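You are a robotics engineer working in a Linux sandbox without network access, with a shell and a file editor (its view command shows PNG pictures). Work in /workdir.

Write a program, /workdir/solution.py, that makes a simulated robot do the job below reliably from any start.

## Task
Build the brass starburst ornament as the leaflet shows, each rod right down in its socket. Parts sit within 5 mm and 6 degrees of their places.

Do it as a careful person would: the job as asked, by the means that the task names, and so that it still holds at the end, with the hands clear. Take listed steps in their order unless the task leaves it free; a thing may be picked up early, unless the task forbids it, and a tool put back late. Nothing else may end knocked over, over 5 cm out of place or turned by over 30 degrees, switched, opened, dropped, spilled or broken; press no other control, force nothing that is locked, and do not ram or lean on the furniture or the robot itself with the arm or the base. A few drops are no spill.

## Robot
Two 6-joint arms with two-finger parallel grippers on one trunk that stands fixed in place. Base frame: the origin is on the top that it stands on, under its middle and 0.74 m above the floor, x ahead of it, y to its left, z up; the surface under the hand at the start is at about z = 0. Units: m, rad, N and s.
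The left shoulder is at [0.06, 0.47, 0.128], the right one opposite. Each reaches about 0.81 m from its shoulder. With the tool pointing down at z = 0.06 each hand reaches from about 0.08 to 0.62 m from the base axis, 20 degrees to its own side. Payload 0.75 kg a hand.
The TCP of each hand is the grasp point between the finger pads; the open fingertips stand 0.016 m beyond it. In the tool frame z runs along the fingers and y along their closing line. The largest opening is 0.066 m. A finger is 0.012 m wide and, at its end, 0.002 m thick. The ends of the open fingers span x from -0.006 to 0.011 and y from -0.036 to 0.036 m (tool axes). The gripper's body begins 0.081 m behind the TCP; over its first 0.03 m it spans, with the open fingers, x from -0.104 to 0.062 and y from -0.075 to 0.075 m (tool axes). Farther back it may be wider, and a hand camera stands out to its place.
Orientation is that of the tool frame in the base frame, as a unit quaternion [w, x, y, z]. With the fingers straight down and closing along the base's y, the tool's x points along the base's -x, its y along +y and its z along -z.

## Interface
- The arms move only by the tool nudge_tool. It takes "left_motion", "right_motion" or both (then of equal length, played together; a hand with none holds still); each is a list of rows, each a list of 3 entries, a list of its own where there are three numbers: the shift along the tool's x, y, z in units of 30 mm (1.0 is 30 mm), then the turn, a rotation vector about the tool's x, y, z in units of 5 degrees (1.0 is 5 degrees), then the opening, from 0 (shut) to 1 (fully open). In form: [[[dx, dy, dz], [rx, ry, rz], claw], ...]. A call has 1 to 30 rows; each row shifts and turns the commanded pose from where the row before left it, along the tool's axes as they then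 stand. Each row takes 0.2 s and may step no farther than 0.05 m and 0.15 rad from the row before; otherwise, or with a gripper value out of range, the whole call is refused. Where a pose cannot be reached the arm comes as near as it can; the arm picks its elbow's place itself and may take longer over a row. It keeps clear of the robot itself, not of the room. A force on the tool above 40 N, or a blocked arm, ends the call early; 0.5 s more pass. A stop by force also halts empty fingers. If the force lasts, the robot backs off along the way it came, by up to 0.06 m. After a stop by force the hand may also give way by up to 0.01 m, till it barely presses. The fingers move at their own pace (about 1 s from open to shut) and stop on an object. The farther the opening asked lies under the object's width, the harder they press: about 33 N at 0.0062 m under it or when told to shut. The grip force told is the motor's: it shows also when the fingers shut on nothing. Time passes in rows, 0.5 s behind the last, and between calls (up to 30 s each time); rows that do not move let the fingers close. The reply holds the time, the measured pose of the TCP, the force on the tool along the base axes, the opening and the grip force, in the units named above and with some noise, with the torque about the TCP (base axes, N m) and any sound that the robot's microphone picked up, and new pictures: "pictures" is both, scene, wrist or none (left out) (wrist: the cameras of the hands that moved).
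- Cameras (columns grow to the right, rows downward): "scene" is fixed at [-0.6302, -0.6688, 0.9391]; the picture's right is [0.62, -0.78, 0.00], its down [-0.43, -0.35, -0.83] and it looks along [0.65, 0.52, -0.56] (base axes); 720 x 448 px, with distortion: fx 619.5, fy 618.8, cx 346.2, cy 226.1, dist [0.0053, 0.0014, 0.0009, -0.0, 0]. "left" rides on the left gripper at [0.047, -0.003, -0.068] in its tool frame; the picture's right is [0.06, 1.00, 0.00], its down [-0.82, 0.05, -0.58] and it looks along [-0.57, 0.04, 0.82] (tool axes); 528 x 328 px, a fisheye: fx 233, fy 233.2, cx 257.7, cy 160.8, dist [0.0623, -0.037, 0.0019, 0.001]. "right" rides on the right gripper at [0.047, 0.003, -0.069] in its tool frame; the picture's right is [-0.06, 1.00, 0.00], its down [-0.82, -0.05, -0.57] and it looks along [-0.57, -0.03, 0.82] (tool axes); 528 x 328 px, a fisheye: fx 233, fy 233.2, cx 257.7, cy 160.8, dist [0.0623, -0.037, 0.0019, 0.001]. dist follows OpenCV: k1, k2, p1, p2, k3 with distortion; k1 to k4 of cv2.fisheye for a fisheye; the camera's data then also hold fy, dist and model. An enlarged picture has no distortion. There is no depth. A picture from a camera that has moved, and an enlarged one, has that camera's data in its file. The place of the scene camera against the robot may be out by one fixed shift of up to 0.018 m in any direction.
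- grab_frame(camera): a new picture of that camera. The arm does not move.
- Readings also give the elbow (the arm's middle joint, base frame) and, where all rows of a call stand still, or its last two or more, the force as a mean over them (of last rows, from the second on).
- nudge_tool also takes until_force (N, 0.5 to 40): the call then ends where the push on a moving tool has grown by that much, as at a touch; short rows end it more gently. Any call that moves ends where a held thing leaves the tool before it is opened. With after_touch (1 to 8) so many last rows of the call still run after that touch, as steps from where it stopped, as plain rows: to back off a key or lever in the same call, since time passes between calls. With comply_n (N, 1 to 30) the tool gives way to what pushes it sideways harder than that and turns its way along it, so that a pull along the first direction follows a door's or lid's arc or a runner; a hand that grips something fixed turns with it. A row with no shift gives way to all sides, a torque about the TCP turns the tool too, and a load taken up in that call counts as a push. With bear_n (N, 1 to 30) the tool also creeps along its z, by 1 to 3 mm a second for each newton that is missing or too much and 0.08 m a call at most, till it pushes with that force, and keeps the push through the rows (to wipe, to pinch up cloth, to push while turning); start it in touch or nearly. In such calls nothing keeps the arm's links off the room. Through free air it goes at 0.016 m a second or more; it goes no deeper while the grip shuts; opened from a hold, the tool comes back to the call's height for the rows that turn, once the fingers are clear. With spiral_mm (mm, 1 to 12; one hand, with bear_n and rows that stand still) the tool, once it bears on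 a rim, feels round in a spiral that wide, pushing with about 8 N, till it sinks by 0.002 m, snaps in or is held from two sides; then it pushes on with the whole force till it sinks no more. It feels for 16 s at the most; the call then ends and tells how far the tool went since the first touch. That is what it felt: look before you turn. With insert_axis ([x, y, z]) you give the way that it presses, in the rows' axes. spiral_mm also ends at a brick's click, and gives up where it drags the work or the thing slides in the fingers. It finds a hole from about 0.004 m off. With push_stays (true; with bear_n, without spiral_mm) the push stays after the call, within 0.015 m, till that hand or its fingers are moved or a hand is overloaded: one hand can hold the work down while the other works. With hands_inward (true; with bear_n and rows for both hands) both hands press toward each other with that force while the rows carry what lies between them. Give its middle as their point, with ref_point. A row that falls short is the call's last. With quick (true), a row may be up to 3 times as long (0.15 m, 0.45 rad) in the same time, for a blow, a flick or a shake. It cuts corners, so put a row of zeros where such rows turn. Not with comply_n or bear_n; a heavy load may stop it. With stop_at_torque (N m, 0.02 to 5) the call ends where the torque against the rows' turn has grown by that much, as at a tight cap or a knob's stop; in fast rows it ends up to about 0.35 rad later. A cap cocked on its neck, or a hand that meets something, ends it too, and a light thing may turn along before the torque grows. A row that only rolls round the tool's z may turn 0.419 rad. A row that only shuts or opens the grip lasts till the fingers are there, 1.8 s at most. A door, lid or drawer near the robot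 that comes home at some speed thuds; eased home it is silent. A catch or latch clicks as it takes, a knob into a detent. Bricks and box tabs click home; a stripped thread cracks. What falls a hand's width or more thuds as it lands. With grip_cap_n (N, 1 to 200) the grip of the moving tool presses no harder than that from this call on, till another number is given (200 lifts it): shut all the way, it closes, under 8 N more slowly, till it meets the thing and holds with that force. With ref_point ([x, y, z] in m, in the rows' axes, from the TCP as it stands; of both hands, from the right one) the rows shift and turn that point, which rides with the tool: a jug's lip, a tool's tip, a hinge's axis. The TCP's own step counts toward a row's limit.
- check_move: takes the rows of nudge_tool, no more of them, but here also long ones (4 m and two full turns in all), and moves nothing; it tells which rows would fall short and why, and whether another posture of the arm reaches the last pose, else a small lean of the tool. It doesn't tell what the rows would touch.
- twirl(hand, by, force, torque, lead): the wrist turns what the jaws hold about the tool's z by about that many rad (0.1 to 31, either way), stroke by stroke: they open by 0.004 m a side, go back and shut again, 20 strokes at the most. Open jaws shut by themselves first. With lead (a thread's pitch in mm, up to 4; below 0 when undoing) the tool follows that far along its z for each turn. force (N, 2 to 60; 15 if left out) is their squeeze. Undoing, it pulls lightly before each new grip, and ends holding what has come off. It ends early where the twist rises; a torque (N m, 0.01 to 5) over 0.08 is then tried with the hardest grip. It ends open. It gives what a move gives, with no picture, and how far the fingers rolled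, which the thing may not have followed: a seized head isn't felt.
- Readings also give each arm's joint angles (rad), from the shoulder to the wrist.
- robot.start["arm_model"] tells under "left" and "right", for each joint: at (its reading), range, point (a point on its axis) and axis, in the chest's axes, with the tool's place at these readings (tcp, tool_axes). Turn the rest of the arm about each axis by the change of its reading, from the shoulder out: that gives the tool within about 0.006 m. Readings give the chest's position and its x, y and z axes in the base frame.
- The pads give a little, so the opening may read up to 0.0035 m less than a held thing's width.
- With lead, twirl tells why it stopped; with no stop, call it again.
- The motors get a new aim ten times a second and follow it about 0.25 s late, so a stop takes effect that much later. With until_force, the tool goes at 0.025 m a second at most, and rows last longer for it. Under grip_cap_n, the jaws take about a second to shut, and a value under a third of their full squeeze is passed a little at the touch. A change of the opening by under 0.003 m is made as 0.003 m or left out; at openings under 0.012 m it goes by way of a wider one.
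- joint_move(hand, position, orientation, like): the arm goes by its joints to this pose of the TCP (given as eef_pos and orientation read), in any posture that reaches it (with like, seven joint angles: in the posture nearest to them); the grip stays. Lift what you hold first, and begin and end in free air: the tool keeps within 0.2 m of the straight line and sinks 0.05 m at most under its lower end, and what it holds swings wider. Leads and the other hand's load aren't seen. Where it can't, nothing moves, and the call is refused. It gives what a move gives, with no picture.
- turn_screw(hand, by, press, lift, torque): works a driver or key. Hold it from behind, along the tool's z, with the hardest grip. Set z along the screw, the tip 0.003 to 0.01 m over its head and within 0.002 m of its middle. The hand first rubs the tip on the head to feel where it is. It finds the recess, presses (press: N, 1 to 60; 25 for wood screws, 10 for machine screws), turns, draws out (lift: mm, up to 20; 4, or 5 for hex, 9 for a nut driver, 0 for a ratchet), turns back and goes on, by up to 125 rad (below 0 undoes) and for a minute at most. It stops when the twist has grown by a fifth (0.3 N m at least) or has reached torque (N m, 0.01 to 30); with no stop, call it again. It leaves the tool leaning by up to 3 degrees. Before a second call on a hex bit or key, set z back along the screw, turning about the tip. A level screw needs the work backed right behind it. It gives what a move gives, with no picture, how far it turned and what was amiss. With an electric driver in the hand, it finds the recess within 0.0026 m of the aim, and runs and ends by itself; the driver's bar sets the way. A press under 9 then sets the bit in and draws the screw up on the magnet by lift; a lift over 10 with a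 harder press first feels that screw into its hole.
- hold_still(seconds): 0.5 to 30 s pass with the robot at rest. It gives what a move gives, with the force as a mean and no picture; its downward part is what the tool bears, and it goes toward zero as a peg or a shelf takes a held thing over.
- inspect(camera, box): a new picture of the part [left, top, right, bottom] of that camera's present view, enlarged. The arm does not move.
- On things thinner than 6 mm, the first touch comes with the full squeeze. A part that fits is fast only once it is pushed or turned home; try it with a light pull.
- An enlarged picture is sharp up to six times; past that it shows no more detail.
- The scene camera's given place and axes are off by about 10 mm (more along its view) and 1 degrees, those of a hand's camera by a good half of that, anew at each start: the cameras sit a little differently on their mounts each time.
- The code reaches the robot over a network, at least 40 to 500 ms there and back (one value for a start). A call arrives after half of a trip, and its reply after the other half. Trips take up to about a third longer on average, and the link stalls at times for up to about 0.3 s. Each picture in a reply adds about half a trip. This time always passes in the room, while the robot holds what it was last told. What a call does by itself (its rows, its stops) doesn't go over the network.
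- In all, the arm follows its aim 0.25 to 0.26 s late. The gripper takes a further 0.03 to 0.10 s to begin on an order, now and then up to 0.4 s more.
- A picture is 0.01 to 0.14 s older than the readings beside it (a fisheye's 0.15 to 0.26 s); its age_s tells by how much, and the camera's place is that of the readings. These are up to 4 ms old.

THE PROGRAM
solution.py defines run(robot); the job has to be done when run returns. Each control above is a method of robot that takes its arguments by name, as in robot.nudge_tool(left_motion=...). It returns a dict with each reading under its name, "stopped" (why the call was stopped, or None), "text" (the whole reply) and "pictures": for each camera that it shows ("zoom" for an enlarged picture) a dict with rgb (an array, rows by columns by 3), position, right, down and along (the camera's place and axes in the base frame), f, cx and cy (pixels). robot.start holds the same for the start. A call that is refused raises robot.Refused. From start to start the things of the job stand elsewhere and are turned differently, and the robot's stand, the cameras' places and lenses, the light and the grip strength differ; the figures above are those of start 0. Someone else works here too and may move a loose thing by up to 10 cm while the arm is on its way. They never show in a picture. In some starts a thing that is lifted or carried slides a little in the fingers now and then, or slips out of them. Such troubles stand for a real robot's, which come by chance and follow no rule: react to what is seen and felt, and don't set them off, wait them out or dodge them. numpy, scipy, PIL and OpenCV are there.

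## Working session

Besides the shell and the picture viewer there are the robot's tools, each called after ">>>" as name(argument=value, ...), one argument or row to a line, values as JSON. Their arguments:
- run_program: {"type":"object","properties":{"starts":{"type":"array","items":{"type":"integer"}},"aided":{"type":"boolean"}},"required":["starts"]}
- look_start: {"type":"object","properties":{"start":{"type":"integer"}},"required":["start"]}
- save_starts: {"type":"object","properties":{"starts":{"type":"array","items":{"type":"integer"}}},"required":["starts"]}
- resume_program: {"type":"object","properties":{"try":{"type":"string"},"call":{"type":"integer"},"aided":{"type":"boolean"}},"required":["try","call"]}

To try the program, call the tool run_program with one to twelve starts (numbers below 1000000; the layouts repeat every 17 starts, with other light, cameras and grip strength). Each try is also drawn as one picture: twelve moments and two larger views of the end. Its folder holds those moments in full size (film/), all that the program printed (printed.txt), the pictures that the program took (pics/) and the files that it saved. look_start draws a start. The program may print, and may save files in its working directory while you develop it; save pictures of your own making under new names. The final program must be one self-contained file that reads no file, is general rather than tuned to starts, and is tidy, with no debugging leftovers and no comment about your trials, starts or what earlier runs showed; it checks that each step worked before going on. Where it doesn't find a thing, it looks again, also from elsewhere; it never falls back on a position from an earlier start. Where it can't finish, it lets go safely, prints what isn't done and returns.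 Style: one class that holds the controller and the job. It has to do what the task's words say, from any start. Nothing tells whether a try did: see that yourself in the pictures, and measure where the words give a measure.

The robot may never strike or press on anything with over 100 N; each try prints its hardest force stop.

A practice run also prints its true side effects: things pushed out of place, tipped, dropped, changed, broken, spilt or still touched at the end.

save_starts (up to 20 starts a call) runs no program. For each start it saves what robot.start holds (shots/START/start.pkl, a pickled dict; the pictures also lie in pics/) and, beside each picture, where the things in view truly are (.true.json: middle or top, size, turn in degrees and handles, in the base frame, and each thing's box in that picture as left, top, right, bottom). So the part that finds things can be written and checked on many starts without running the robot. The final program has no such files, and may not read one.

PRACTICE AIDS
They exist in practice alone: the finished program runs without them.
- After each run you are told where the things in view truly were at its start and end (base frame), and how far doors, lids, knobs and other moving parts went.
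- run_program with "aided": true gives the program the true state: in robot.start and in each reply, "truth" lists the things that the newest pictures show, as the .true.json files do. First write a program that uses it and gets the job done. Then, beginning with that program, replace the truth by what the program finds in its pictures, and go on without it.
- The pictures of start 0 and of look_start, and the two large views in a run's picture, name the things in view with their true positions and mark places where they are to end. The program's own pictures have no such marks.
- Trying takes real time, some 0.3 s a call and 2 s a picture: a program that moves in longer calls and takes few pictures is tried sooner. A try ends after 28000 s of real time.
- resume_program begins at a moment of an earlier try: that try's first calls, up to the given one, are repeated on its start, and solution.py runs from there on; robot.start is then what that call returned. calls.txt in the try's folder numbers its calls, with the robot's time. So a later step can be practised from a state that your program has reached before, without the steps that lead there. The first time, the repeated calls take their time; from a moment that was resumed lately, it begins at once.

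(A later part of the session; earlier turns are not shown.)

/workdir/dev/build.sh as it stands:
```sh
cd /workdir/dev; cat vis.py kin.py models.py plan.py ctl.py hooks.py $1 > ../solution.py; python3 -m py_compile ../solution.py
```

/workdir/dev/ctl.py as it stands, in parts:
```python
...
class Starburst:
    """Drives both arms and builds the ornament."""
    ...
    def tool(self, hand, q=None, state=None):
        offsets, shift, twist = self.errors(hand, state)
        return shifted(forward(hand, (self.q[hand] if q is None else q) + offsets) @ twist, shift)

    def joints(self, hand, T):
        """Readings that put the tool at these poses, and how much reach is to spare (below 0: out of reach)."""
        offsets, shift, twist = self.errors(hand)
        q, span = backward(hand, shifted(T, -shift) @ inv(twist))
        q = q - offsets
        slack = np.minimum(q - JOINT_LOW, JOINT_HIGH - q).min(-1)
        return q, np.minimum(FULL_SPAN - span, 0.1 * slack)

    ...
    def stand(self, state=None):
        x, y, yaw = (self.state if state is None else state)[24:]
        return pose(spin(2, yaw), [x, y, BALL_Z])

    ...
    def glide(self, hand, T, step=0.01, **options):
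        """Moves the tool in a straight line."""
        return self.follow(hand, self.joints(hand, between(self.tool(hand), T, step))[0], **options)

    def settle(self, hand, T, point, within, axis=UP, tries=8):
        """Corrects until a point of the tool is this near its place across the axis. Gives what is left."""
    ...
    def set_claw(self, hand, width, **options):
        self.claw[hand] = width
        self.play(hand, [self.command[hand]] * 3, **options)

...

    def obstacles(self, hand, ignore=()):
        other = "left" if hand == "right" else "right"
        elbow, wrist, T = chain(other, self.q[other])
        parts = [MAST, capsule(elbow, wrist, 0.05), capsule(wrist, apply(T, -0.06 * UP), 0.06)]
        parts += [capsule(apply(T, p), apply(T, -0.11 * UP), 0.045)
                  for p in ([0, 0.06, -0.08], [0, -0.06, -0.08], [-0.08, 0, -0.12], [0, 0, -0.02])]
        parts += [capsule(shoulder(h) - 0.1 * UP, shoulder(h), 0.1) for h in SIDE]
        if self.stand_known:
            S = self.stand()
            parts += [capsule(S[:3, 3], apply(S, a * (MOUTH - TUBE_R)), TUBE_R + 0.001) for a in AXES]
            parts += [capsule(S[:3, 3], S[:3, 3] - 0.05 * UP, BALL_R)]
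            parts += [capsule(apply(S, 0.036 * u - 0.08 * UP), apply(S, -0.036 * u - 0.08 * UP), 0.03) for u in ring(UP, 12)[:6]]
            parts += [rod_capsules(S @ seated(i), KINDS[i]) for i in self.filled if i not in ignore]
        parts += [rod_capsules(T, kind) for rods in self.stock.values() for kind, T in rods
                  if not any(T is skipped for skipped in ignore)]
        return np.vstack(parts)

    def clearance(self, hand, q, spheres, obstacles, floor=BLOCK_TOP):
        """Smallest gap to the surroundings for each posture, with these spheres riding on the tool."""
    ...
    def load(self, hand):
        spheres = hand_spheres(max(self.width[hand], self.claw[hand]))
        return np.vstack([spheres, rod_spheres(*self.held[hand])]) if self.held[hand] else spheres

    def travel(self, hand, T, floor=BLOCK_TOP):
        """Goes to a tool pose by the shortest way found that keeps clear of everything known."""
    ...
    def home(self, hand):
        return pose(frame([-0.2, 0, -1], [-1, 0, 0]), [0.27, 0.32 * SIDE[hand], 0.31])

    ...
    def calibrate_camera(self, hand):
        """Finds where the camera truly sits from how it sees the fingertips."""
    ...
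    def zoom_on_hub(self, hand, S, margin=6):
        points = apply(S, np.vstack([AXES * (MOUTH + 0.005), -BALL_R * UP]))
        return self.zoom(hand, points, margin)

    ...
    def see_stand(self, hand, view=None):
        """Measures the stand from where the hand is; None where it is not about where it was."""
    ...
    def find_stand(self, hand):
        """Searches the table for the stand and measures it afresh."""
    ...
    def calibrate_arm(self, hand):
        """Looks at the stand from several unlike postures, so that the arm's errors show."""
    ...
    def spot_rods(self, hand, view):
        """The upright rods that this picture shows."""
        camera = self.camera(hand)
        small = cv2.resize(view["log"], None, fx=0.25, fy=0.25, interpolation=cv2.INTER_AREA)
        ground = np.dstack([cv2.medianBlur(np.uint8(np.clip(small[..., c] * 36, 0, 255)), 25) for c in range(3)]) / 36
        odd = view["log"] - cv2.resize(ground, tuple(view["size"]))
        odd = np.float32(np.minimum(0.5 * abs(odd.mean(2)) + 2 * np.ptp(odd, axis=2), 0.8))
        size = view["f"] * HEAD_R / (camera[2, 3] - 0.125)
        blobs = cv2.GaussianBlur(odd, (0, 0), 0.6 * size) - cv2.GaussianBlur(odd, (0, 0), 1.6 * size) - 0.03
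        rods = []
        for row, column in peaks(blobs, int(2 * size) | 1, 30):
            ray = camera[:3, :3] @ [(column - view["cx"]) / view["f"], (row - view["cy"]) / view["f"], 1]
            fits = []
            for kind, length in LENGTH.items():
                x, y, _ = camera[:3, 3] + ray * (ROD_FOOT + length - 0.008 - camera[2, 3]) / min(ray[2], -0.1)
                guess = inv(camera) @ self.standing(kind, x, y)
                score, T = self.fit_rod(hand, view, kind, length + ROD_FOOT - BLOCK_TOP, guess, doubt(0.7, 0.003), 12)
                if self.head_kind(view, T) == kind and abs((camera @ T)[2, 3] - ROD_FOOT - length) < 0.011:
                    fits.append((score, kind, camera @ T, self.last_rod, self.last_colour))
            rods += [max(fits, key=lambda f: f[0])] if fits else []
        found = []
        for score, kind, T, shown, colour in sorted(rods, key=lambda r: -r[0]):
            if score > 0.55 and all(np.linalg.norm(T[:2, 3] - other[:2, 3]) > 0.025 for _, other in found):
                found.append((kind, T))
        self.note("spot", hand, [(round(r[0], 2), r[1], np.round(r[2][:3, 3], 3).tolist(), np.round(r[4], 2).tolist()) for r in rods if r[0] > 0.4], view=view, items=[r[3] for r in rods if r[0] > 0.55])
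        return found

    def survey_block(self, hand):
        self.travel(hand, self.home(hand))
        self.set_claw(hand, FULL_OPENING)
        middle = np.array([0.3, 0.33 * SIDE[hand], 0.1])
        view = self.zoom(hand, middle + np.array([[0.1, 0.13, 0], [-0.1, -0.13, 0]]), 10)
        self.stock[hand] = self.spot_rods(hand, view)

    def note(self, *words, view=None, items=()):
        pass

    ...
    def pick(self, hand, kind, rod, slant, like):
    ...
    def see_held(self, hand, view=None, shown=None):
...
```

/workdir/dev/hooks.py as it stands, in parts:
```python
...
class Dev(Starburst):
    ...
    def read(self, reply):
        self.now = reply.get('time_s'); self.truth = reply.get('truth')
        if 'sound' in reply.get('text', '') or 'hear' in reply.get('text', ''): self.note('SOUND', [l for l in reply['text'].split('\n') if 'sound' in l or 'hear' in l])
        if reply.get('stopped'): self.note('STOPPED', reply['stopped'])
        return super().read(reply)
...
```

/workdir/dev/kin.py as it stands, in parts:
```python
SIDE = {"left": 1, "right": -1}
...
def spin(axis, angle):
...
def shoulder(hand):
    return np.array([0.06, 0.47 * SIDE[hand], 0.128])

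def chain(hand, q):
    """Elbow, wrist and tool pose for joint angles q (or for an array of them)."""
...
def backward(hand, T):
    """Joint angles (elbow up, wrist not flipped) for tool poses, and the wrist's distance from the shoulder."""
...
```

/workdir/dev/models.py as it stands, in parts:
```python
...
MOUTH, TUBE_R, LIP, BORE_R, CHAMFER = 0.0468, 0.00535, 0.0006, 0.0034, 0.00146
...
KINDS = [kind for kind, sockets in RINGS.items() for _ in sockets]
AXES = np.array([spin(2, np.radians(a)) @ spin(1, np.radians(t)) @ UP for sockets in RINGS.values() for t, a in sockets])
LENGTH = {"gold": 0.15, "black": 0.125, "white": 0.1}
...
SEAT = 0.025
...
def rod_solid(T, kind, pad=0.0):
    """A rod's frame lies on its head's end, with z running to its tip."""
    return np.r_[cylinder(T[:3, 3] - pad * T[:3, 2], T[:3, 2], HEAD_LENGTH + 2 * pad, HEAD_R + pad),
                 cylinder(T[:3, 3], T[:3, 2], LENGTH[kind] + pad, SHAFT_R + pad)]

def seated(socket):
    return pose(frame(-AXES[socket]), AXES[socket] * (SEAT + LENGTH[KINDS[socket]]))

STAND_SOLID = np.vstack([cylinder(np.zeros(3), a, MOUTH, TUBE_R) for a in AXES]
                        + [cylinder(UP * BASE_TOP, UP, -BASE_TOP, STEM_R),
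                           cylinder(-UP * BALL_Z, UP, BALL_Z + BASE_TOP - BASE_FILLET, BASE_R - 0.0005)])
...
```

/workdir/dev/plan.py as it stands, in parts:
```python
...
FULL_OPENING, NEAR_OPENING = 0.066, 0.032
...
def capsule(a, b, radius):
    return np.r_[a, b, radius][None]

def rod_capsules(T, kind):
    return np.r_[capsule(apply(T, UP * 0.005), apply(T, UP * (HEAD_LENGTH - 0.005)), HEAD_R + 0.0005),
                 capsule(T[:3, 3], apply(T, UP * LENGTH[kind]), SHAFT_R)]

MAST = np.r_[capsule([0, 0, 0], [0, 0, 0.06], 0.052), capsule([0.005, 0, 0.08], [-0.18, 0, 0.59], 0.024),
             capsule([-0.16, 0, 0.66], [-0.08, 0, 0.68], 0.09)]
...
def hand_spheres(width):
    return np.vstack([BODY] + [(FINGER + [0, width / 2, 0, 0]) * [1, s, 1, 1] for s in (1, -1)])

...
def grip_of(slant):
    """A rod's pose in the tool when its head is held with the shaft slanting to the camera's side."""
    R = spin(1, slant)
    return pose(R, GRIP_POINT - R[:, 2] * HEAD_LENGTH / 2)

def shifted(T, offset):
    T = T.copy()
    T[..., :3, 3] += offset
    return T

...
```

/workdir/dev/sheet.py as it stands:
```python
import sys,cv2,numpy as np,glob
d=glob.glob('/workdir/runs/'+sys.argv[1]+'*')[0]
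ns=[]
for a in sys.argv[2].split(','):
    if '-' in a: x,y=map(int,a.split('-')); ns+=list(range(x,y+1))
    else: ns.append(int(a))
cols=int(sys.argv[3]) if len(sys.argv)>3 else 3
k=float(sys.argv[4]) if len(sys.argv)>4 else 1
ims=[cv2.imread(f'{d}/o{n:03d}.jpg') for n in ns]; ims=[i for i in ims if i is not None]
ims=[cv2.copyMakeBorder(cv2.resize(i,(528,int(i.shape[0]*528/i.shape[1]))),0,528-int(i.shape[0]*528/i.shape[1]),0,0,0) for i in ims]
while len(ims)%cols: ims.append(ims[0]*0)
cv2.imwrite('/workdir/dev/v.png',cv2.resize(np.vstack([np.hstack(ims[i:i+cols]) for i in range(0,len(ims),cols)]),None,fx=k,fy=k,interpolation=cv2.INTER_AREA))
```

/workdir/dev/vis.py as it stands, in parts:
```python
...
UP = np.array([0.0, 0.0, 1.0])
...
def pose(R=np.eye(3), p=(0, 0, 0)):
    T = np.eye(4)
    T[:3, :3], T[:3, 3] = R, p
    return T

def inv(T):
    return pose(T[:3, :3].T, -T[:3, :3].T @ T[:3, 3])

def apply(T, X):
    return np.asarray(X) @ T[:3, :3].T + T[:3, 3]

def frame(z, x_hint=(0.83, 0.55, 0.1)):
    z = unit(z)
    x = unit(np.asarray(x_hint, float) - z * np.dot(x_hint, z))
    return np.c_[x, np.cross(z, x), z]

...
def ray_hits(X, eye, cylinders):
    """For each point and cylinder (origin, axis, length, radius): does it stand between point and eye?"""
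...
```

View /workdir/dev/v.png

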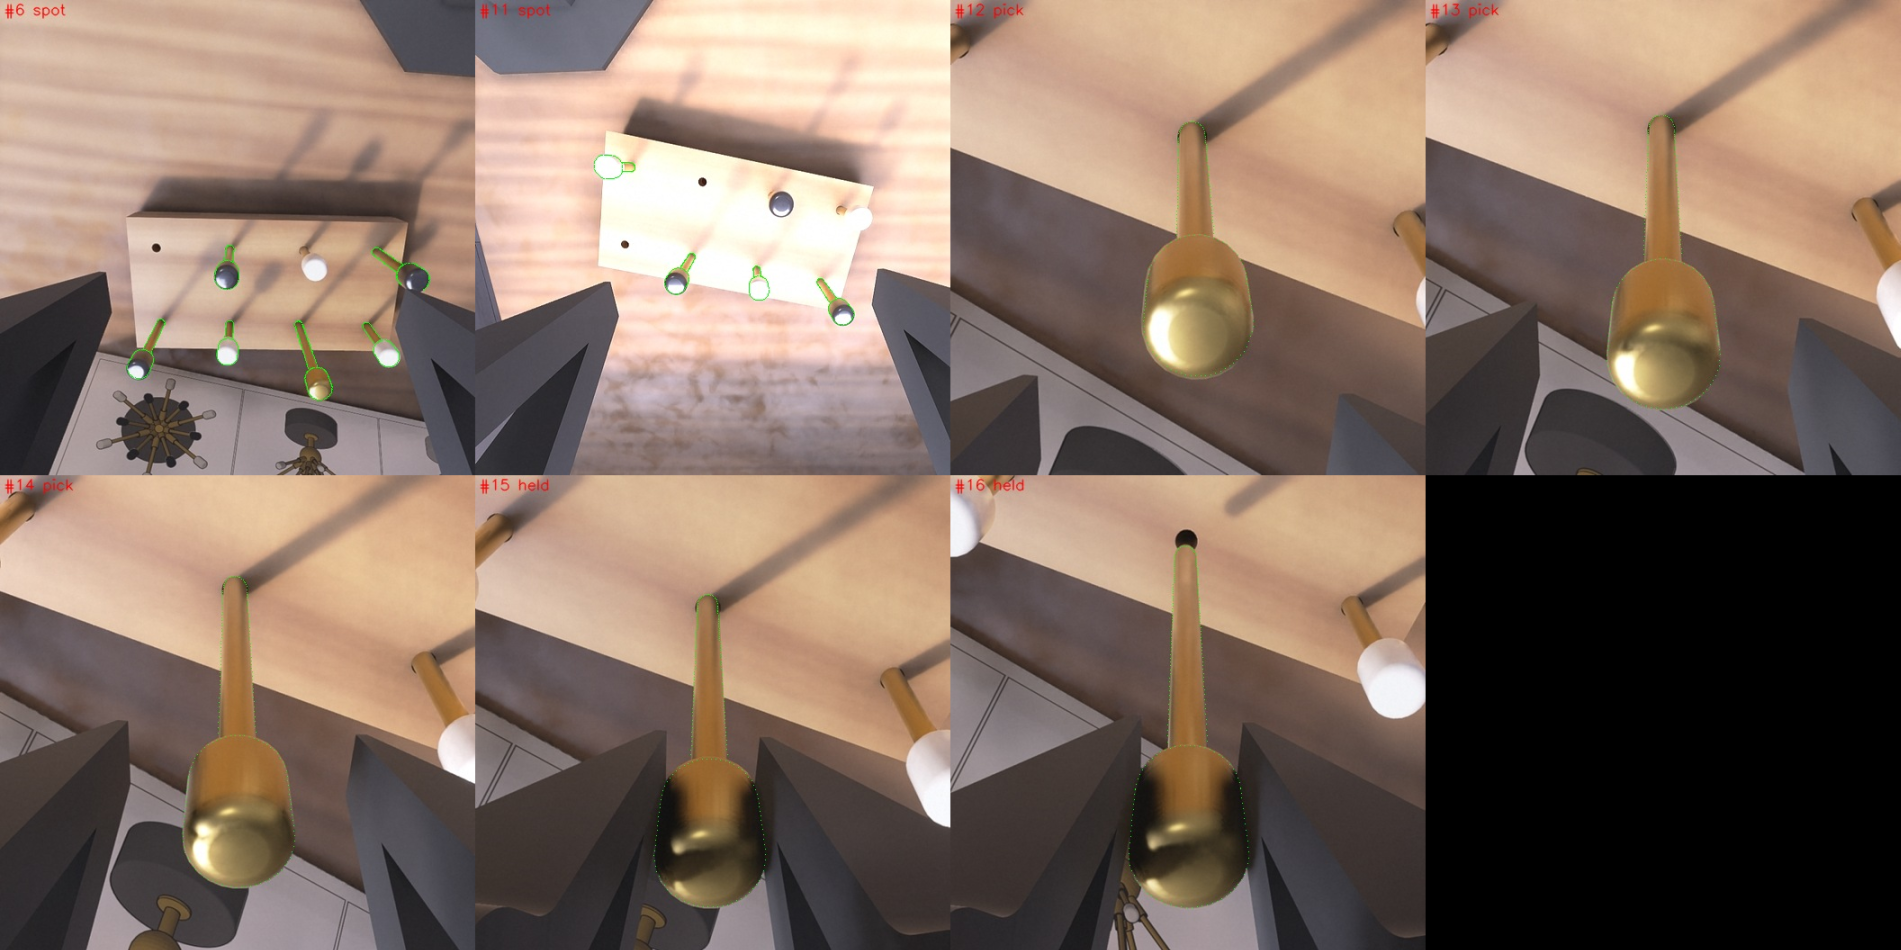

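```bash
cd /workdir/dev; python3 - <<'E'
import pickle,numpy as np
np.set_printoptions(precision=1,suppress=True,linewidth=250)
tr=pickle.load(open('../runs/008_start9/steps.pkl','rb'))
c=np.array([t[0] for t in tr]); q=np.array([t[1] for t in tr])
for k,j in enumerate((0,1,2,4)):
    s=slice(55*k,55*k+55)
    print(j,'cmd ',(c[s,j]-c[55*k,j])[::2]*1000)
    print(j,'read',(q[s,j]-c[55*k,j])[::2]*1000)
    print(' others ptp',np.ptp(q[s],axis=0)*1000)
E
sed -n 20,40p ../runs/008_start9/calls.txt | cut -c1-200
```

```text
0 cmd  [ 0.  2.  4.  6.  8. 10. 12. 14. 16. 18. 20. 22. 24. 22. 20. 18. 16. 14. 12. 10.  8.  6.  4.  2.  0. -2. -4. -6.]
0 read [ 1.6  1.6  1.6  1.7  2.5  2.7  2.9  3.1  8.8  9.   9.2 13.9 14.1 14.2 14.3 14.5 14.5 13.7 13.5 11.6 10.   9.9  5.5  5.4  0.4  0.4 -0.1 -0.3]
 others ptp [14.8  0.9  3.1  4.4  6.6  7. ]
1 cmd  [ 0.  2.  4.  6.  8. 10. 12. 14. 16. 18. 20. 22. 24. 22. 20. 18. 16. 14. 12. 10.  8.  6.  4.  2.  0. -2. -4. -6.]
1 read [ 8.5  8.4  8.6  8.1  9.3 13.6 16.7 18.3 18.6 18.7 19.1 26.7 26.4 26.6 26.7 27.  27.4 27.5 27.3 27.9 27.2 25.3 25.4 21.9 13.9 13.4 13.3  9.6]
 others ptp [ 4.4 20.   3.9  4.3  7.7  7. ]
2 cmd  [ 0.  2.  4.  6.  8. 10. 12. 14. 16. 18. 20. 22. 24. 22. 20. 18. 16. 14. 12. 10.  8.  6.  4.  2.  0. -2. -4. -6.]
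2 read [ 6.9  7.4  7.5 12.6 17.6 18.4 23.3 25.2 25.5 26.3 30.2 31.7 32.2 32.9 33.  32.2 31.7 31.8 30.4 27.5 26.5 23.1 18.1 17.8 16.7 16.4  7.   5.5]
 others ptp [ 3.3  8.8 27.5  4.3 10.5  1. ]
4 cmd  [ 0.  2.  4.  6.  8. 10. 12. 14. 16. 18. 20. 22. 24. 22. 20. 18. 16. 14. 12. 10.  8.  6.  4.  2.  0. -2. -4. -6.]
4 read [-2.8 -2.9 -2.7 -2.5  6.6  6.7  6.8  8.4 15.  15.1 15.2 21.9 22.5 23.2 23.2 23.2 15.  15.  13.4 13.5 13.3  4.1  4.   2.5  2.4  2.5 -0.9 -5.5]
 others ptp [ 2.1  2.4  5.6  5.5 28.7  1. ]
20 42.4 s inspect
21 48.0 s nudge_tool
22 48.3 s inspect
23 54.8 s nudge_tool
24 56.5 s nudge_tool
25 56.8 s inspect
26 60.3 s nudge_tool
27 61.2 s nudge_tool
28 62.2 s nudge_tool
29 63.1 s nudge_tool
30 64.1 s nudge_tool
31 65.0 s nudge_tool
32 66.0 s nudge_tool
33 66.9 s nudge_tool
34 67.9 s nudge_tool
35 68.8 s nudge_tool
36 69.8 s nudge_tool
37 70.7 s nudge_tool
38 71.7 s nudge_tool
39 72.6 s nudge_tool
40 73.6 s nudge_tool
```

```bash
cd /workdir/dev; python3 - <<'E'
import pickle,numpy as np
exec(open('vis.py').read()+open('kin.py').read())
np.set_printoptions(precision=1,suppress=True,linewidth=250)
tr=pickle.load(open('../runs/008_start9/steps.pkl','rb'))
c=np.array([t[0] for t in tr]); q=np.array([t[1] for t in tr])
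im=np.full((900,1500,3),255,np.uint8)
for j in range(6):
    y0=100+j*140
    for a,col in((c,(0,0,255)),(q,(255,0,0))):
        pts=np.c_[20+np.arange(len(a))*6.6,y0-(a[:,j]-c[0,j])*3000].astype(np.int32)
        cv2.polylines(im,[pts],False,col,1,16)
        for p in pts: cv2.circle(im,tuple(map(int,p)),1,col,-1)
cv2.imwrite('v.png',im)
print(c[0])
E
```

```text
[ 0.5 -0.2  1.5  0.1  2.   0.6]
```

View /workdir/dev/v.png

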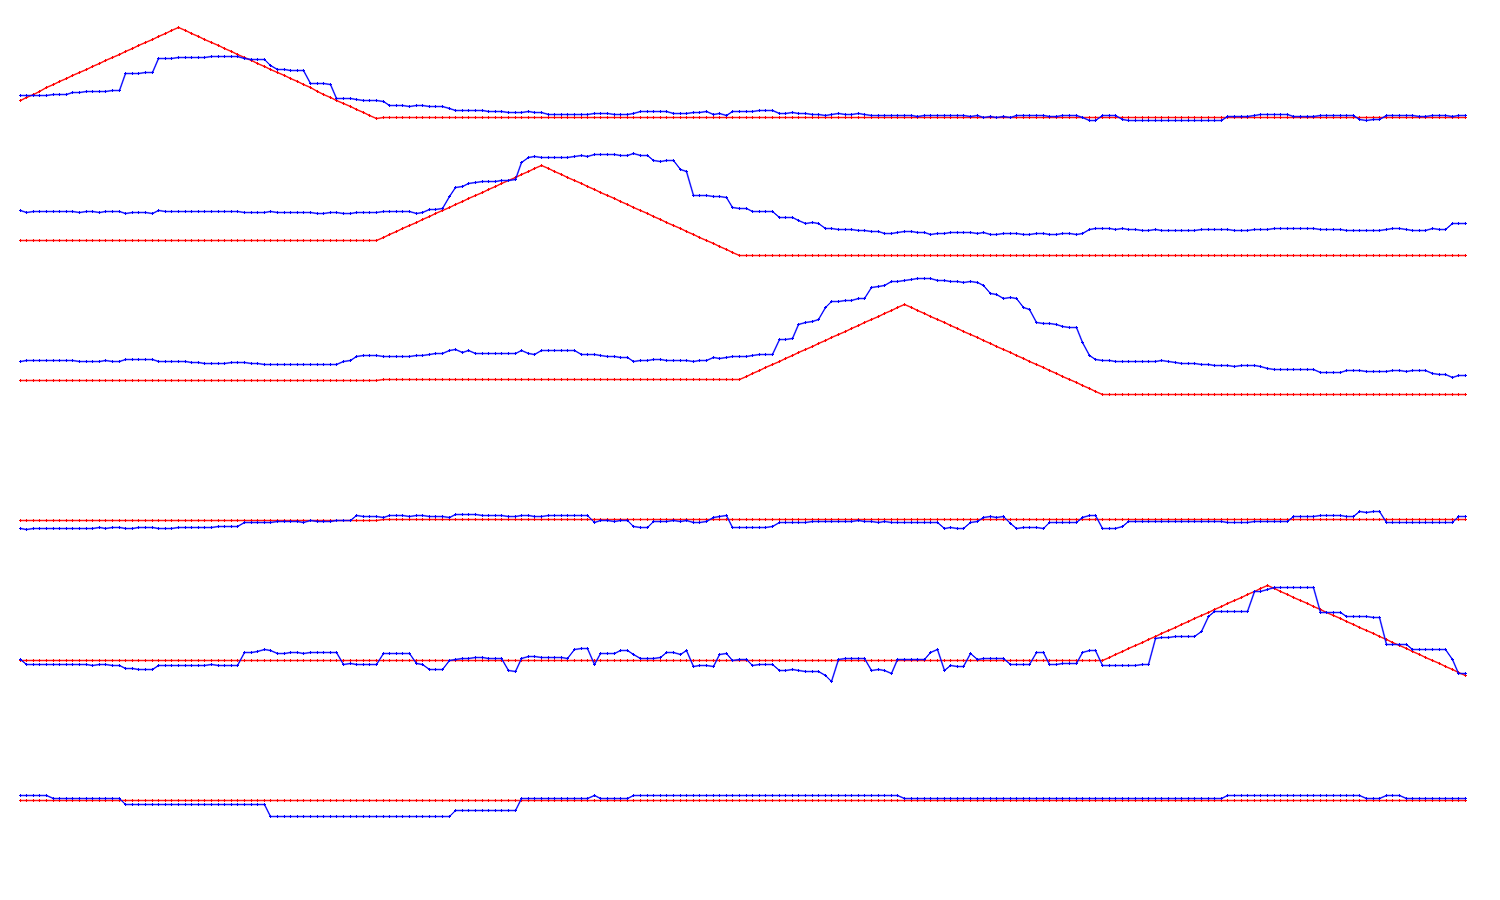

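```bash
cd /workdir/dev; cat >> plan.py <<'E'

ROLLS = np.array([pose(spin(2, a)) for a in np.arange(24) * np.pi / 12])
SLANTS = np.radians([0, 6, 12, 18, 24, 28, 32, 35, 38])
HOVER = 0.01
E
cat >> ctl.py <<'E'

    # Setting a rod

    def approach(self, hand, socket, grips, filled):
        """The best way to bring a rod to a socket with one of these grips: its cost, the grip and the tool's hover pose."""
        S = self.stand()
        axis, kind = S[:3, :3] @ AXES[socket], KINDS[socket]
        obstacles = np.vstack([self.obstacles(hand, arms=False)] + [rod_capsules(S @ seated(i), KINDS[i]) for i in filled - self.filled])
        solids = np.vstack([STAND_SOLID[-1:]] + [rod_solid(seated(i), KINDS[i], 0.002) for i in filled])
        mouth = np.outer(MOUTH + np.linspace(-0.005, 0.015, 5), AXES[socket])
        options = []
        for grip in grips:
            down = S @ seated(socket) @ ROLLS @ inv(grip)
            hover = shifted(down, axis * (MOUTH + HOVER - SEAT))
            q, spare = self.joints(hand, np.array([down, hover]))
            gap = self.clearance(hand, q, hand_spheres(NEAR_OPENING), obstacles).min(0)
            eyes = apply(inv(S), (hover @ self.mount[hand])[:, :3, 3])
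            hidden = np.array([ray_hits(mouth, eye, solids).any(1).mean() for eye in eyes])
            cost = ((grip[0, 2] / 0.3) ** 2 + np.exp(np.minimum((0.012 - spare.min(0)) / 0.005, 20))
                    + np.exp(np.minimum((0.016 - gap) / 0.005, 20)) + 2 * hidden + 0.05 * (q[1, :, [3, 5]] ** 2).sum(0))
            best = np.argmin(cost)
            options.append((cost[best], grip, hover[best], spare[:, best].min(), gap[best], hidden[best]))
        return min(options, key=lambda option: option[0])
E
python3 - <<'E'
s=open('ctl.py').read()
s=s.replace('''    def obstacles(self, hand, ignore=()):
        other = "left" if hand == "right" else "right"
        elbow, wrist, T = chain(other, self.q[other])
        parts = [MAST, capsule(elbow, wrist, 0.05), capsule(wrist, apply(T, -0.06 * UP), 0.06)]
        parts += [capsule(apply(T, p), apply(T, -0.11 * UP), 0.045)
                  for p in ([0, 0.06, -0.08], [0, -0.06, -0.08], [-0.08, 0, -0.12], [0, 0, -0.02])]
        parts += [capsule(shoulder(h) - 0.1 * UP, shoulder(h), 0.1) for h in SIDE]
''','''    def obstacles(self, hand, ignore=(), arms=True):
        parts = [MAST] + [capsule(shoulder(h) - 0.1 * UP, shoulder(h), 0.1) for h in SIDE]
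        if arms:
            other = "left" if hand == "right" else "right"
            elbow, wrist, T = chain(other, self.q[other])
            parts += [capsule(elbow, wrist, 0.05), capsule(wrist, apply(T, -0.06 * UP), 0.06)]
            parts += [capsule(apply(T, p), apply(T, -0.11 * UP), 0.045)
                      for p in ([0, 0.06, -0.08], [0, -0.06, -0.08], [-0.08, 0, -0.12], [0, 0, -0.02])]
''')
s=s.replace("for i in self.filled if i not in ignore]","for i in self.filled]")
open('ctl.py','w').write(s)
E
cat > plantest.py <<'E'
import pickle,json,glob,itertools,time
exec(''.join(open(f).read() for f in('vis.py','kin.py','models.py','plan.py','ctl.py')))
np.set_printoptions(precision=2,suppress=True,linewidth=220)
class R: pass
for n in range(17):
    r=R(); r.start=pickle.load(open(f'../shots/{n}/start.pkl','rb'))
    th={}
    for f in glob.glob(f'../shots/{n}/**/*.true.json',recursive=True):
        d=json.load(open(f))
        for t in (d if isinstance(d,list) else d['things']): th[t['name']]=t
    if n==0: print(th['starburst stand'],th.get('starburst leaflet'))
    break
E
python3 plantest.py; cat lay.py | head -30
```

```text
{'name': 'starburst stand', 'centre': [0.221, 0.103, 0.076], 'size': [0.12, 0.12, 0.151], 'yaw': -165.0, 'tilt': 0, 'foot_top_z': [0.0, 0.151], 'box': [112, -44, 232, 57]} None
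import json,numpy as np,pickle
for s in range(17):
    seen={}
    for c in ('scene','left','right'):
        for th in json.load(open(f'shots/{s}/pics/000_{c}.true.json'))['things']: seen[(th['name'],tuple(th['centre']))]=th
    T=list(seen.values()); o=''
    for b in T:
        if 'block' in b['name']:
            a=np.radians(b['yaw']); R=np.array([[np.cos(a),np.sin(a)],[-np.sin(a),np.cos(a)]])
            g=[['.']*4,['.']*4]
            for r in T:
                if 'tipped' in r['name']:
                    v=R@(np.array(r['centre'][:2])-b['centre'][:2])
                    if abs(v[0])<.1 and abs(v[1])<.05: g[int(v[1]>0)][int(round(v[0]/.056+1.5))]={'l':'G','b':'B','s':'W'}[r['name'][0]]
            o+=' '+('L' if b['centre'][1]>0 else 'R')+':'+''.join(g[0])+'/'+''.join(g[1])
    print(s,o,[t for t in T if 'leaflet' in t['name']])
```

```bash
cd /workdir/dev; cat > plantest.py <<'E'
import pickle,json,glob,itertools,time
exec(''.join(open(f).read() for f in('vis.py','kin.py','models.py','plan.py','ctl.py')))
np.set_printoptions(precision=2,suppress=True,linewidth=220)
class R: pass
for n in range(17):
    r=R(); r.start=pickle.load(open(f'../shots/{n}/start.pkl','rb'))
    th={}
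    for f in glob.glob(f'../shots/{n}/**/*.true.json',recursive=True):
        for t in json.load(open(f))['things']: th[t['name']]=t
    s=Starburst(r); st=th['starburst stand']; s.state[24:]=*st['centre'][:2],np.radians(st['yaw']); s.stand_known=True
    out=f'{n} {st["centre"][:2]} '; t0=time.time()
    for kind in LENGTH:
        ids=[i for i in range(13) if KINDS[i]==kind]; filled=set(range(ids[-1]+1))
        o={(h,i):s.approach(h,i,[grip_of(a) for a in SLANTS],filled-{i}) for h in SIDE for i in ids}
        best=min(itertools.combinations(ids,(len(ids)+1)//2),key=lambda L:sum(o['left' if i in L else 'right',i][0] for i in ids))
        ch=[o['left' if i in best else 'right',i] for i in ids]
        out+=' | '+' '.join(f'{np.degrees(np.arcsin(c[1][0,2])):.0f}' for c in ch)+f' sp{min(c[3] for c in ch)*1e3:.0f} gap{min(c[4] for c in ch)*1e3:.0f} hid{max(c[5] for c in ch):.1f}'
    print(out,round(time.time()-t0,1), th.get('starburst leaflet',{}).get('centre'))
E
python3 plantest.py
```

```text
0 [0.221, 0.103]  | 0 sp27 gap105 hid0.0 | 12 0 12 6 0 0 sp19 gap29 hid0.0 | 0 0 32 0 0 0 sp18 gap24 hid0.0 0.7 None
1 [0.227, 0.057]  | 6 sp32 gap105 hid0.0 | 0 0 18 0 0 0 sp23 gap29 hid0.0 | 6 0 18 0 0 24 sp19 gap12 hid0.0 0.7 None
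2 [0.173, 0.061]  | 6 sp37 gap105 hid0.0 | 0 6 0 0 0 0 sp30 gap28 hid0.0 | 0 24 0 6 28 0 sp16 gap18 hid0.0 0.7 [0.476, 0.362, 0.133]
3 [0.266, -0.022]  | 24 sp22 gap105 hid0.0 | 0 0 18 6 0 0 sp16 gap24 hid0.0 | 0 0 24 0 0 0 sp18 gap25 hid0.0 0.7 None
4 [0.28, 0.086]  | 6 sp33 gap105 hid0.0 | 0 12 0 18 12 0 sp24 gap27 hid0.0 | 0 0 0 35 0 0 sp18 gap23 hid0.0 0.7 None
5 [0.267, -0.055]  | 32 sp25 gap105 hid0.0 | 6 0 12 0 0 18 sp14 gap24 hid0.0 | 0 0 0 0 0 18 sp25 gap29 hid0.0 0.7 None
6 [0.274, 0.08]  | 6 sp32 gap105 hid0.0 | 6 0 18 6 0 0 sp15 gap29 hid0.0 | 0 0 38 0 6 18 sp21 gap17 hid0.0 0.7 [0.527, 0.397, 0.133]
7 [0.163, -0.003]  | 12 sp20 gap105 hid0.0 | 0 6 0 0 0 0 sp25 gap28 hid0.0 | 6 0 12 38 0 0 sp21 gap-1 hid0.0 0.8 None
8 [0.22, 0.094]  | 0 sp25 gap105 hid0.0 | 0 0 12 0 0 28 sp16 gap27 hid0.0 | 12 0 6 0 0 35 sp24 gap15 hid0.0 0.7 [0.47, 0.394, 0.133]
9 [0.199, 0.012]  | 12 sp24 gap105 hid0.0 | 0 0 0 0 18 0 sp25 gap28 hid0.0 | 0 24 12 0 6 0 sp24 gap15 hid0.0 0.7 None
10 [0.257, 0.084]  | 6 sp35 gap105 hid0.0 | 0 0 6 0 18 6 sp19 gap28 hid0.0 | 0 0 0 0 38 0 sp20 gap25 hid0.0 0.7 [0.57, 0.399, 0.133]
11 [0.131, 0.044]  | 6 sp36 gap105 hid0.0 | 6 0 0 18 0 0 sp30 gap23 hid0.0 | 0 6 6 38 6 0 sp18 gap20 hid0.0 0.7 [0.434, 0.367, 0.133]
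12 [0.279, 0.096]  | 6 sp35 gap105 hid0.0 | 0 24 6 0 0 6 sp20 gap29 hid0.0 | 0 35 0 6 18 0 sp20 gap19 hid0.0 0.7 None
13 [0.284, 0.097]  | 6 sp35 gap105 hid0.0 | 0 6 24 0 0 32 sp20 gap23 hid0.0 | 6 12 12 0 0 0 sp21 gap26 hid0.0 0.7 [0.56, 0.4, 0.133]
14 [0.268, -0.011]  | 24 sp29 gap105 hid0.0 | 0 0 28 0 0 0 sp19 gap28 hid0.0 | 0 12 0 0 0 0 sp15 gap31 hid0.0 0.7 None
15 [0.302, 0.04]  | 18 sp32 gap105 hid0.0 | 0 0 0 18 18 0 sp24 gap27 hid0.0 | 0 0 0 38 0 6 sp3 gap17 hid0.0 0.7 None
16 [0.295, 0.102]  | 6 sp34 gap105 hid0.0 | 32 0 6 24 0 0 sp20 gap23 hid0.0 | 0 0 18 12 0 0 sp16 gap30 hid0.0 0.7 None
```

```bash
cd /workdir/dev; cat > exp1.py <<'E'
def begin(s):
    for h in SIDE:
        T=s.home(h); q=Rotation.from_matrix(T[:3,:3]).as_quat()
        s.read(s.robot.joint_move(hand=h,position=T[:3,3].tolist(),orientation=[q[3],*q[:3]],like=np.insert(backward(h,T)[0],2,0).tolist())); s.command[h]=T
    for h in SIDE: s.calibrate_camera(h)
def experiment(s):
    begin(s); s.find_stand('left'); s.calibrate_arm('left'); s.survey_block('left')
    h='left'
    for i,kind in ((0,'gold'),(None,'white')):
        if i is None: i=min(range(7,13),key=lambda i:s.approach(h,i,[grip_of(0)],s.filled)[0])
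        L=LENGTH[kind]
        rod=[r[1] for r in s.stock[h] if r[0]==kind][0]
        c,grip,hover=s.approach(h,i,[grip_of(a) for a in SLANTS],s.filled)[:3]
        s.pick(h,kind,rod,np.arcsin(grip[0,2]),s.joints(h,hover)[0]); s.stock[h]=[r for r in s.stock[h] if r[1] is not rod]
        def goal(S,gap,like):
            grip=s.held[h][0]; a=S[:3,:3]@AXES[i]
            return pose(frame(-a,(like@grip)[:3,0]),S[:3,3]+a*(MOUTH+gap+L))@inv(grip)
        s.travel(h,goal(s.stand(),.012,hover))
        for gap in(.012,.004,.004,0,-.003,-.006,-.01,-.015,-.018,-.02,-.022,-.024,-.026,-.028,-.030,-.032,-.035,-.038,-.038):
            view=s.zoom_on_hub(h,s.stand()); S=s.see_stand(h,view)
            grip=s.held[h][0]; B=pose(frame(AXES[i]))
            tip=apply(inv(S@B)@s.tool(h)@grip,UP*L)
            if tip[2]>MOUTH: s.see_held(h)
            else: s.see_held(h,shown=L-MOUTH+tip[2]); 
            now=s.held[h][0]
            if tip[2]<MOUTH: s.held[h]=grip,kind
            R=inv(S@B)@s.tool(h)@s.held[h][0]
            s.note('TIP',gap,apply(R,UP*L)*1000,np.degrees(R[:2,2]),s.force[h]@(S@B)[:3,:3],'seen',apply(inv(S@B)@s.tool(h)@now,UP*L)*1000)
            G=goal(S,gap,s.tool(h))
            if gap>0: s.note('left',s.settle(h,G,apply(grip,UP*L),.0004)*1000)
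            else: s.glide(h,G,.002,rest=2)
        s.set_claw(h,NEAR_OPENING); s.held[h]=None; s.filled.add(i); s.glide(h,shifted(s.tool(h),.035*S[:3,:3]@AXES[i])); s.see_stand(h)
    s.travel(h,s.home(h))
E
python3 - <<'E'
s=open('ctl.py').read()
s=s.replace('''self.note("spot", hand, [(round(r[0], 2), r[1], np.round(r[2][:3, 3], 3).tolist(), np.round(r[4], 2).tolist()) for r in rods if r[0] > 0.4], view''','''self.note("spot", hand, len(found), view''')
open('ctl.py','w').write(s)
E
sh build.sh exp1.py
```

```text
(no output)
```

>>> run_program(
  starts=[9],
)

```text
start 9: the program ran to its end; ended at 229 s after 171 calls; force stops 0; side effects: sb white is still touched; picture: runs/009_start9/film.png
truly, at the start (base frame, m): starburst stand middle [0.199, 0.012, 0.076], turned 110.0 degrees; long gold-tipped rod middle [0.349, 0.365, 0.083], turned -88.0 degrees; black-tipped rod middle [0.286, 0.418, 0.071], turned -88.0 degrees; black-tipped rod middle [0.291, 0.306, 0.071], turned -88.0 degrees; black-tipped rod middle [0.353, 0.253, 0.071], turned -88.0 degrees; black-tipped rod middle [0.258, -0.297, 0.071], turned -103.0 degrees; black-tipped rod middle [0.329, -0.256, 0.071], turned -103.0 degrees; black-tipped rod middle [0.304, -0.365, 0.071], turned -103.0 degrees; short white-tipped rod middle [0.289, 0.362, 0.058], turned -88.0 degrees; short white-tipped rod middle [0.346, 0.421, 0.058], turned -88.0 degrees; short white-tipped rod middle [0.351, 0.309, 0.058], turned -88.0 degrees; short white-tipped rod middle [0.27, -0.243, 0.058], turned -103.0 degrees; short white-tipped rod middle [0.234, -0.407, 0.058], turned -103.0 degrees; short white-tipped rod middle [0.317, -0.31, 0.058], turned -103.0 degrees; oak rod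 block middle [0.32, 0.336, 0.02], turned -88.0 degrees; oak rod block middle [0.281, -0.331, 0.02], turned -103.0 degrees
truly, at the end (base frame, m): starburst stand middle [0.184, 0.019, 0.076], turned 127.0 degrees; long gold-tipped rod middle [0.182, 0.022, 0.204], turned -136.0 degrees; black-tipped rod middle [0.286, 0.418, 0.071], turned -88.0 degrees; black-tipped rod middle [0.291, 0.306, 0.071], turned -88.0 degrees; black-tipped rod middle [0.353, 0.253, 0.071], turned -88.0 degrees; black-tipped rod middle [0.258, -0.297, 0.071], turned -103.0 degrees; black-tipped rod middle [0.329, -0.256, 0.071], turned -103.0 degrees; black-tipped rod middle [0.304, -0.365, 0.071], turned -103.0 degrees; short white-tipped rod middle [0.21, 0.081, 0.157], turned 147.0 degrees; short white-tipped rod middle [0.346, 0.421, 0.058], turned -88.0 degrees; short white-tipped rod middle [0.351, 0.309, 0.058], turned -88.0 degrees; short white-tipped rod middle [0.27, -0.243, 0.058], turned -103.0 degrees; short white-tipped rod middle [0.234, -0.407, 0.058], turned -103.0 degrees; short white-tipped rod middle [0.317, -0.31, 0.058], turned -103.0 degrees; oak rod block middle [0.281, -0.331, 0.02], turned -103.0 degrees; oak rod block middle [0.32, 0.336, 0.02], turned -88.0 degrees
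    try: experiment(job)
         ~~~~~~~~~~^^^^^
  File "solution.py", line 962, in experiment
    tip=apply(inv(S@B)@s.tool(h)@grip,UP*L)
                  ~^~
ValueError: matmul: Input operand 0 does not have enough dimensions (has 0, gufunc core with signature (n?,k),(k,m?)->(n?,m?) requires 1)

real 200 cpu 16
```

```bash
cd /workdir; grep -v -e ' held' runs/009_start9/notes.txt | cut -c1-200 | sed -n '9,200p' | awk '/stand/{printf "%s %s %s | ",$2,$5,$6$7$8$9; next}{print}'
```

```text
57 #6 spot left 5
64 #7 pick 0.78 [-3.4   3.02  1.8 ] [ 0.82 -0.13]
66  left 0.39
66 #8 pick 0.78 [-0.45  0.08 -1.03] [ 0.87 -0.17]
70  left 0.49
70 #9 pick 0.81 [-0.46 -0.08 -0.36] [ 1.   -0.22]
70  left 0.39
72  closed 0.0137 [-1.   0.7 -0.1]
76  lifted 0.0137 [ 0.8 -0.4 -3.7]
#12 0.76 [0.731.33-1.59] | 85  TIP 0.012 [-3.62  3.06 62.26] [ 0.95 -0.14] [ 4.1   1.5  -3.84] seen [-3.62  3.06 62.26]
94  left 0.36
#14 0.79 [0.670.87-1.2 | 94  TIP 0.004 [ 2.86  2.08 56.41] [1.44 0.94] [-3.65 -1.67  2.36] seen [ 2.86  2.08 56.41]
100  left 0.22
#16 0.78 [0.680.43-1.18] | 100  TIP 0.004 [ 0.19  0.14 51.23] [-0.01  0.04] [-2.22 -0.18  2.27] seen [ 0.19  0.14 51.23]
100  left 0.15
#18 0.77 [0.710.49-0.65] | 100  TIP 0 [ 2.34  1.62 50.88] [0.91 0.66] [-2.22 -0.19  2.27] seen [ 2.34  1.62 50.88]
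#20 0.79 [0.450.28-0.73] | 103  TIP -0.003 [ 0.29  0.14 44.34] [0.33 0.31] [-4.15 -2.36  2.46] seen [ 1.33  0.89 44.29]
#22 0.78 [0.380.12-0.57] | 106  TIP -0.006 [ 0.46  0.11 41.25] [0.29 0.29] [-4.41 -2.7   2.26] seen [ 1.41  0.86 41.18]
#24 0.78 [0.370.42-0.46] | 108  TIP -0.01 [ 0.06  0.   40.01] [0.25 0.26] [-3.76 -1.4   1.76] seen [ 1.56  1.   40.22]
#26 0.77 [0.080.54-0.3 | 111  TIP -0.015 [ 0.03 -0.01 33.97] [0.2  0.21] [-5.82 -1.88  1.65] seen [ 1.78  1.05 34.19]
#28 0.79 [-0.030.29-0.21][-0.52 | 113  TIP -0.018 [-0.06  0.03 30.16] [0.03 0.11] [-4.95 -2.37  1.96] seen [ 1.79  1.16 30.41]
#30 0.8 [0.030.07-0.4 | 116  TIP -0.02 [-0.25 -0.07 30.23] [-0.34 -0.08] [-4.2  -1.25  4.17] seen [ 1.7   1.06 30.54]
#32 0.79 [-0.040.12-0.21][-0.47 | 118  TIP -0.022 [-2.23 -0.91 30.09] [-0.7  -0.24] [0.25 0.96 3.6 ] seen [ 1.61  1.   30.37]
#34 0.78 [0.030.27-0.43] | 121  TIP -0.024 [-3.36 -1.14 30.09] [-1.04 -0.35] [-0.9   0.4   5.89] seen [-0.78 -0.56 30.55]
#36 0.78 [0.040.16-0.06] | 124  TIP -0.026 [-3.88 -1.51 29.74] [-1.24 -0.43] [-2.73  0.27 10.98] seen [-0.32 -0.14 30.19]
#38 0.78 [0.11-0.06-0.27] | 127  TIP -0.028 [-4.13 -2.09 29.84] [-1.42 -0.54] [-2.04 -1.15 10.69] seen [-4.88 -2.99 30.46]
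#40 0.79 [0.140.01-0.13] | 130  TIP -0.03 [-5.54 -2.81 29.66] [-1.85 -0.85] [-2.74 -1.24 12.18] seen [-3.63 -2.28 30.48]
#42 0.77 [-0.150.11-0.62][-0.32 | 134  TIP -0.032 [-4.36 -2.09 29.83] [-1.94 -0.82] [-0.32  1.21 11.2 ] seen [-4.08 -2.48 30.79]
#44 0.78 [0.130.02-0.42] | 138  TIP -0.035 [-5.28 -2.32 29.59] [-2.23 -0.89] [-1.58 -1.5  12.79] seen [-0.95 -0.5  30.29]
#46 0.77 [0.45-0.09-0.44] | 142  TIP -0.038 [-7.66 -3.8  29.44] [-2.7  -1.37] [-1.83 -0.53 15.69] seen [-7.01 -4.36 30.94]
#48 0.79 [0.23-0.05-0.35] | 146  TIP -0.038 [-6.11 -2.88 28.82] [-2.77 -1.07] [ 1.47  0.52 14.21] seen [-3.83 -2.25 30.53]
#50 0.78 [0.490.11-0.56] | 162 #51 pick 0.88 [-3.97 -5.71  7.51] [-1.19  1.23]
167  left 0.53
167 #52 pick 0.83 [-0.1  -1.   -1.26] [-1.03  1.62]
169  left 0.17
169 #53 pick 0.75 [-0.05 -0.11 -1.16] [-0.96  1.84]
169  left 0.2
171  closed 0.0137 [0.7 0.4 2.3]
174  lifted 0.0134 [ 0.6  0.1 -1.6]
#56 0.77 [-3.12-1.811.12][0.24 | 180  TIP 0.012 [ 5.06 -2.61 60.43] [0.44 0.13] [-1.52 -1.26  1.02] seen [ 5.06 -2.61 60.43]
189  left 1.24
#58 0.77 [-1.63-0.730.51][0.33 | 189  TIP 0.004 [-0.22  1.83 58.86] [-0.    0.31] [-0.09  0.62  0.12] seen [-0.22  1.83 58.86]
198  left 6.5
#60 0.75 [-1.88-0.510.74][0.33 | 198  TIP 0.004 [ 1.52 -5.1  54.47] [0.35 0.11] [-0.03 -2.28  9.35] seen [ 1.52 -5.1  54.47]
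206  left 6.51
#62 0.77 [-1.56-0.380.64][0.32 | 206  TIP 0 [ 1.4  -5.85 54.37] [ 0.19 -0.42] [ 0.6  -1.81 10.07] seen [ 1.4  -5.85 54.37]
#64 0.76 [-1.54-0.270.59][0.37 | 210  TIP -0.003 [  1.32 -10.55  53.77] [-0.09 -0.97] [-0.46 -1.95 15.99] seen [  1.32 -10.55  53.77]
#66 0.73 [-1.53-0.040.78][0.39 | 213  TIP -0.006 [  1.63 -12.52  54.6 ] [-0.75 -0.53] [-0.51 -3.21 16.43] seen [  1.63 -12.52  54.6 ]
#68 0.71 [-1.29-0.150.8] | 217  TIP -0.01 [  2.96 -20.3   53.33] [-0.92 -1.4 ] [ 1.32 -4.98 17.34] seen [  2.96 -20.3   53.33]
#70 0.69 [-2.71-1.861.84][ | 222  TIP -0.015 [  5.86 -24.64  50.02] [-3.29  1.2 ] [ 1.8  -6.35 17.26] seen [  5.86 -24.64  50.02]
#72 0.22 [-8.3-15.88-22.78] | Traceback (most recent call last):
  File "solution.py", line 938, in run
    try: experiment(job)
         ~~~~~~~~~~^^^^^
  File "solution.py", line 962, in experiment
    tip=apply(inv(S@B)@s.tool(h)@grip,UP*L)
                  ~^~
ValueError: matmul: Input operand 0 does not have enough dimensions (has 0, gufunc core with signature (n?,k),(k,m?)->(n?,m?) requires 1)
```

```bash
cd /workdir; grep -e ' held' runs/009_start9/notes.txt | cut -c1-200 | sed -n '1,9p;22,30p'; python3 dev/sheet.py 009 13,15,17,19,18,50,57,60 4 0.9
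```

```text
72 #10 held 0.74 [ 3.89 -0.18  3.62] [8.25 0.2 ]
76 #11 held 0.8 [ 3.91 -0.18  3.52] [9.93 0.19]
85 #13 held 0.74 [ 3.67 -0.16  3.74] [10.21  0.28]
94 #15 held 0.67 [ 3.61 -0.16  3.87] [11.84  0.26]
100 #17 held 0.68 [ 3.47 -0.15  4.03] [11.94  0.28]
100 #19 held 0.61 [ 3.48 -0.16  4.  ] [13.01  0.24]
103 #21 held 0.67 [ 3.37 -0.15  4.09] [13.57  0.18]
106 #23 held 0.67 [ 3.36 -0.15  4.11] [13.54  0.16]
108 #25 held 0.61 [ 3.59 -0.17  3.78] [13.66  0.18]
171 #54 held 0.53 [ 3.04 -0.14  3.67] [-1.03 -0.11]
174 #55 held 0.77 [ 2.8  -0.11  3.9 ] [-0.42  0.04]
180 #57 held 0.73 [ 2.99 -0.18  3.82] [-0.46  0.2 ]
189 #59 held 0.72 [ 3.07 -0.21  3.72] [-0.45  0.23]
198 #61 held 0.7 [ 3.28 -0.21  2.04] [0.64 0.71]
206 #63 held 0.68 [ 3.07 -0.27  1.28] [1.05 1.07]
210 #65 held 0.62 [ 2.59 -0.31 -0.43] [1.33 1.42]
213 #67 held 0.56 [ 3.78 -0.41 -3.32] [2.79 1.07]
217 #69 held 0.62 [ 3.77 -0.45 -4.7 ] [4.19 0.74]
```

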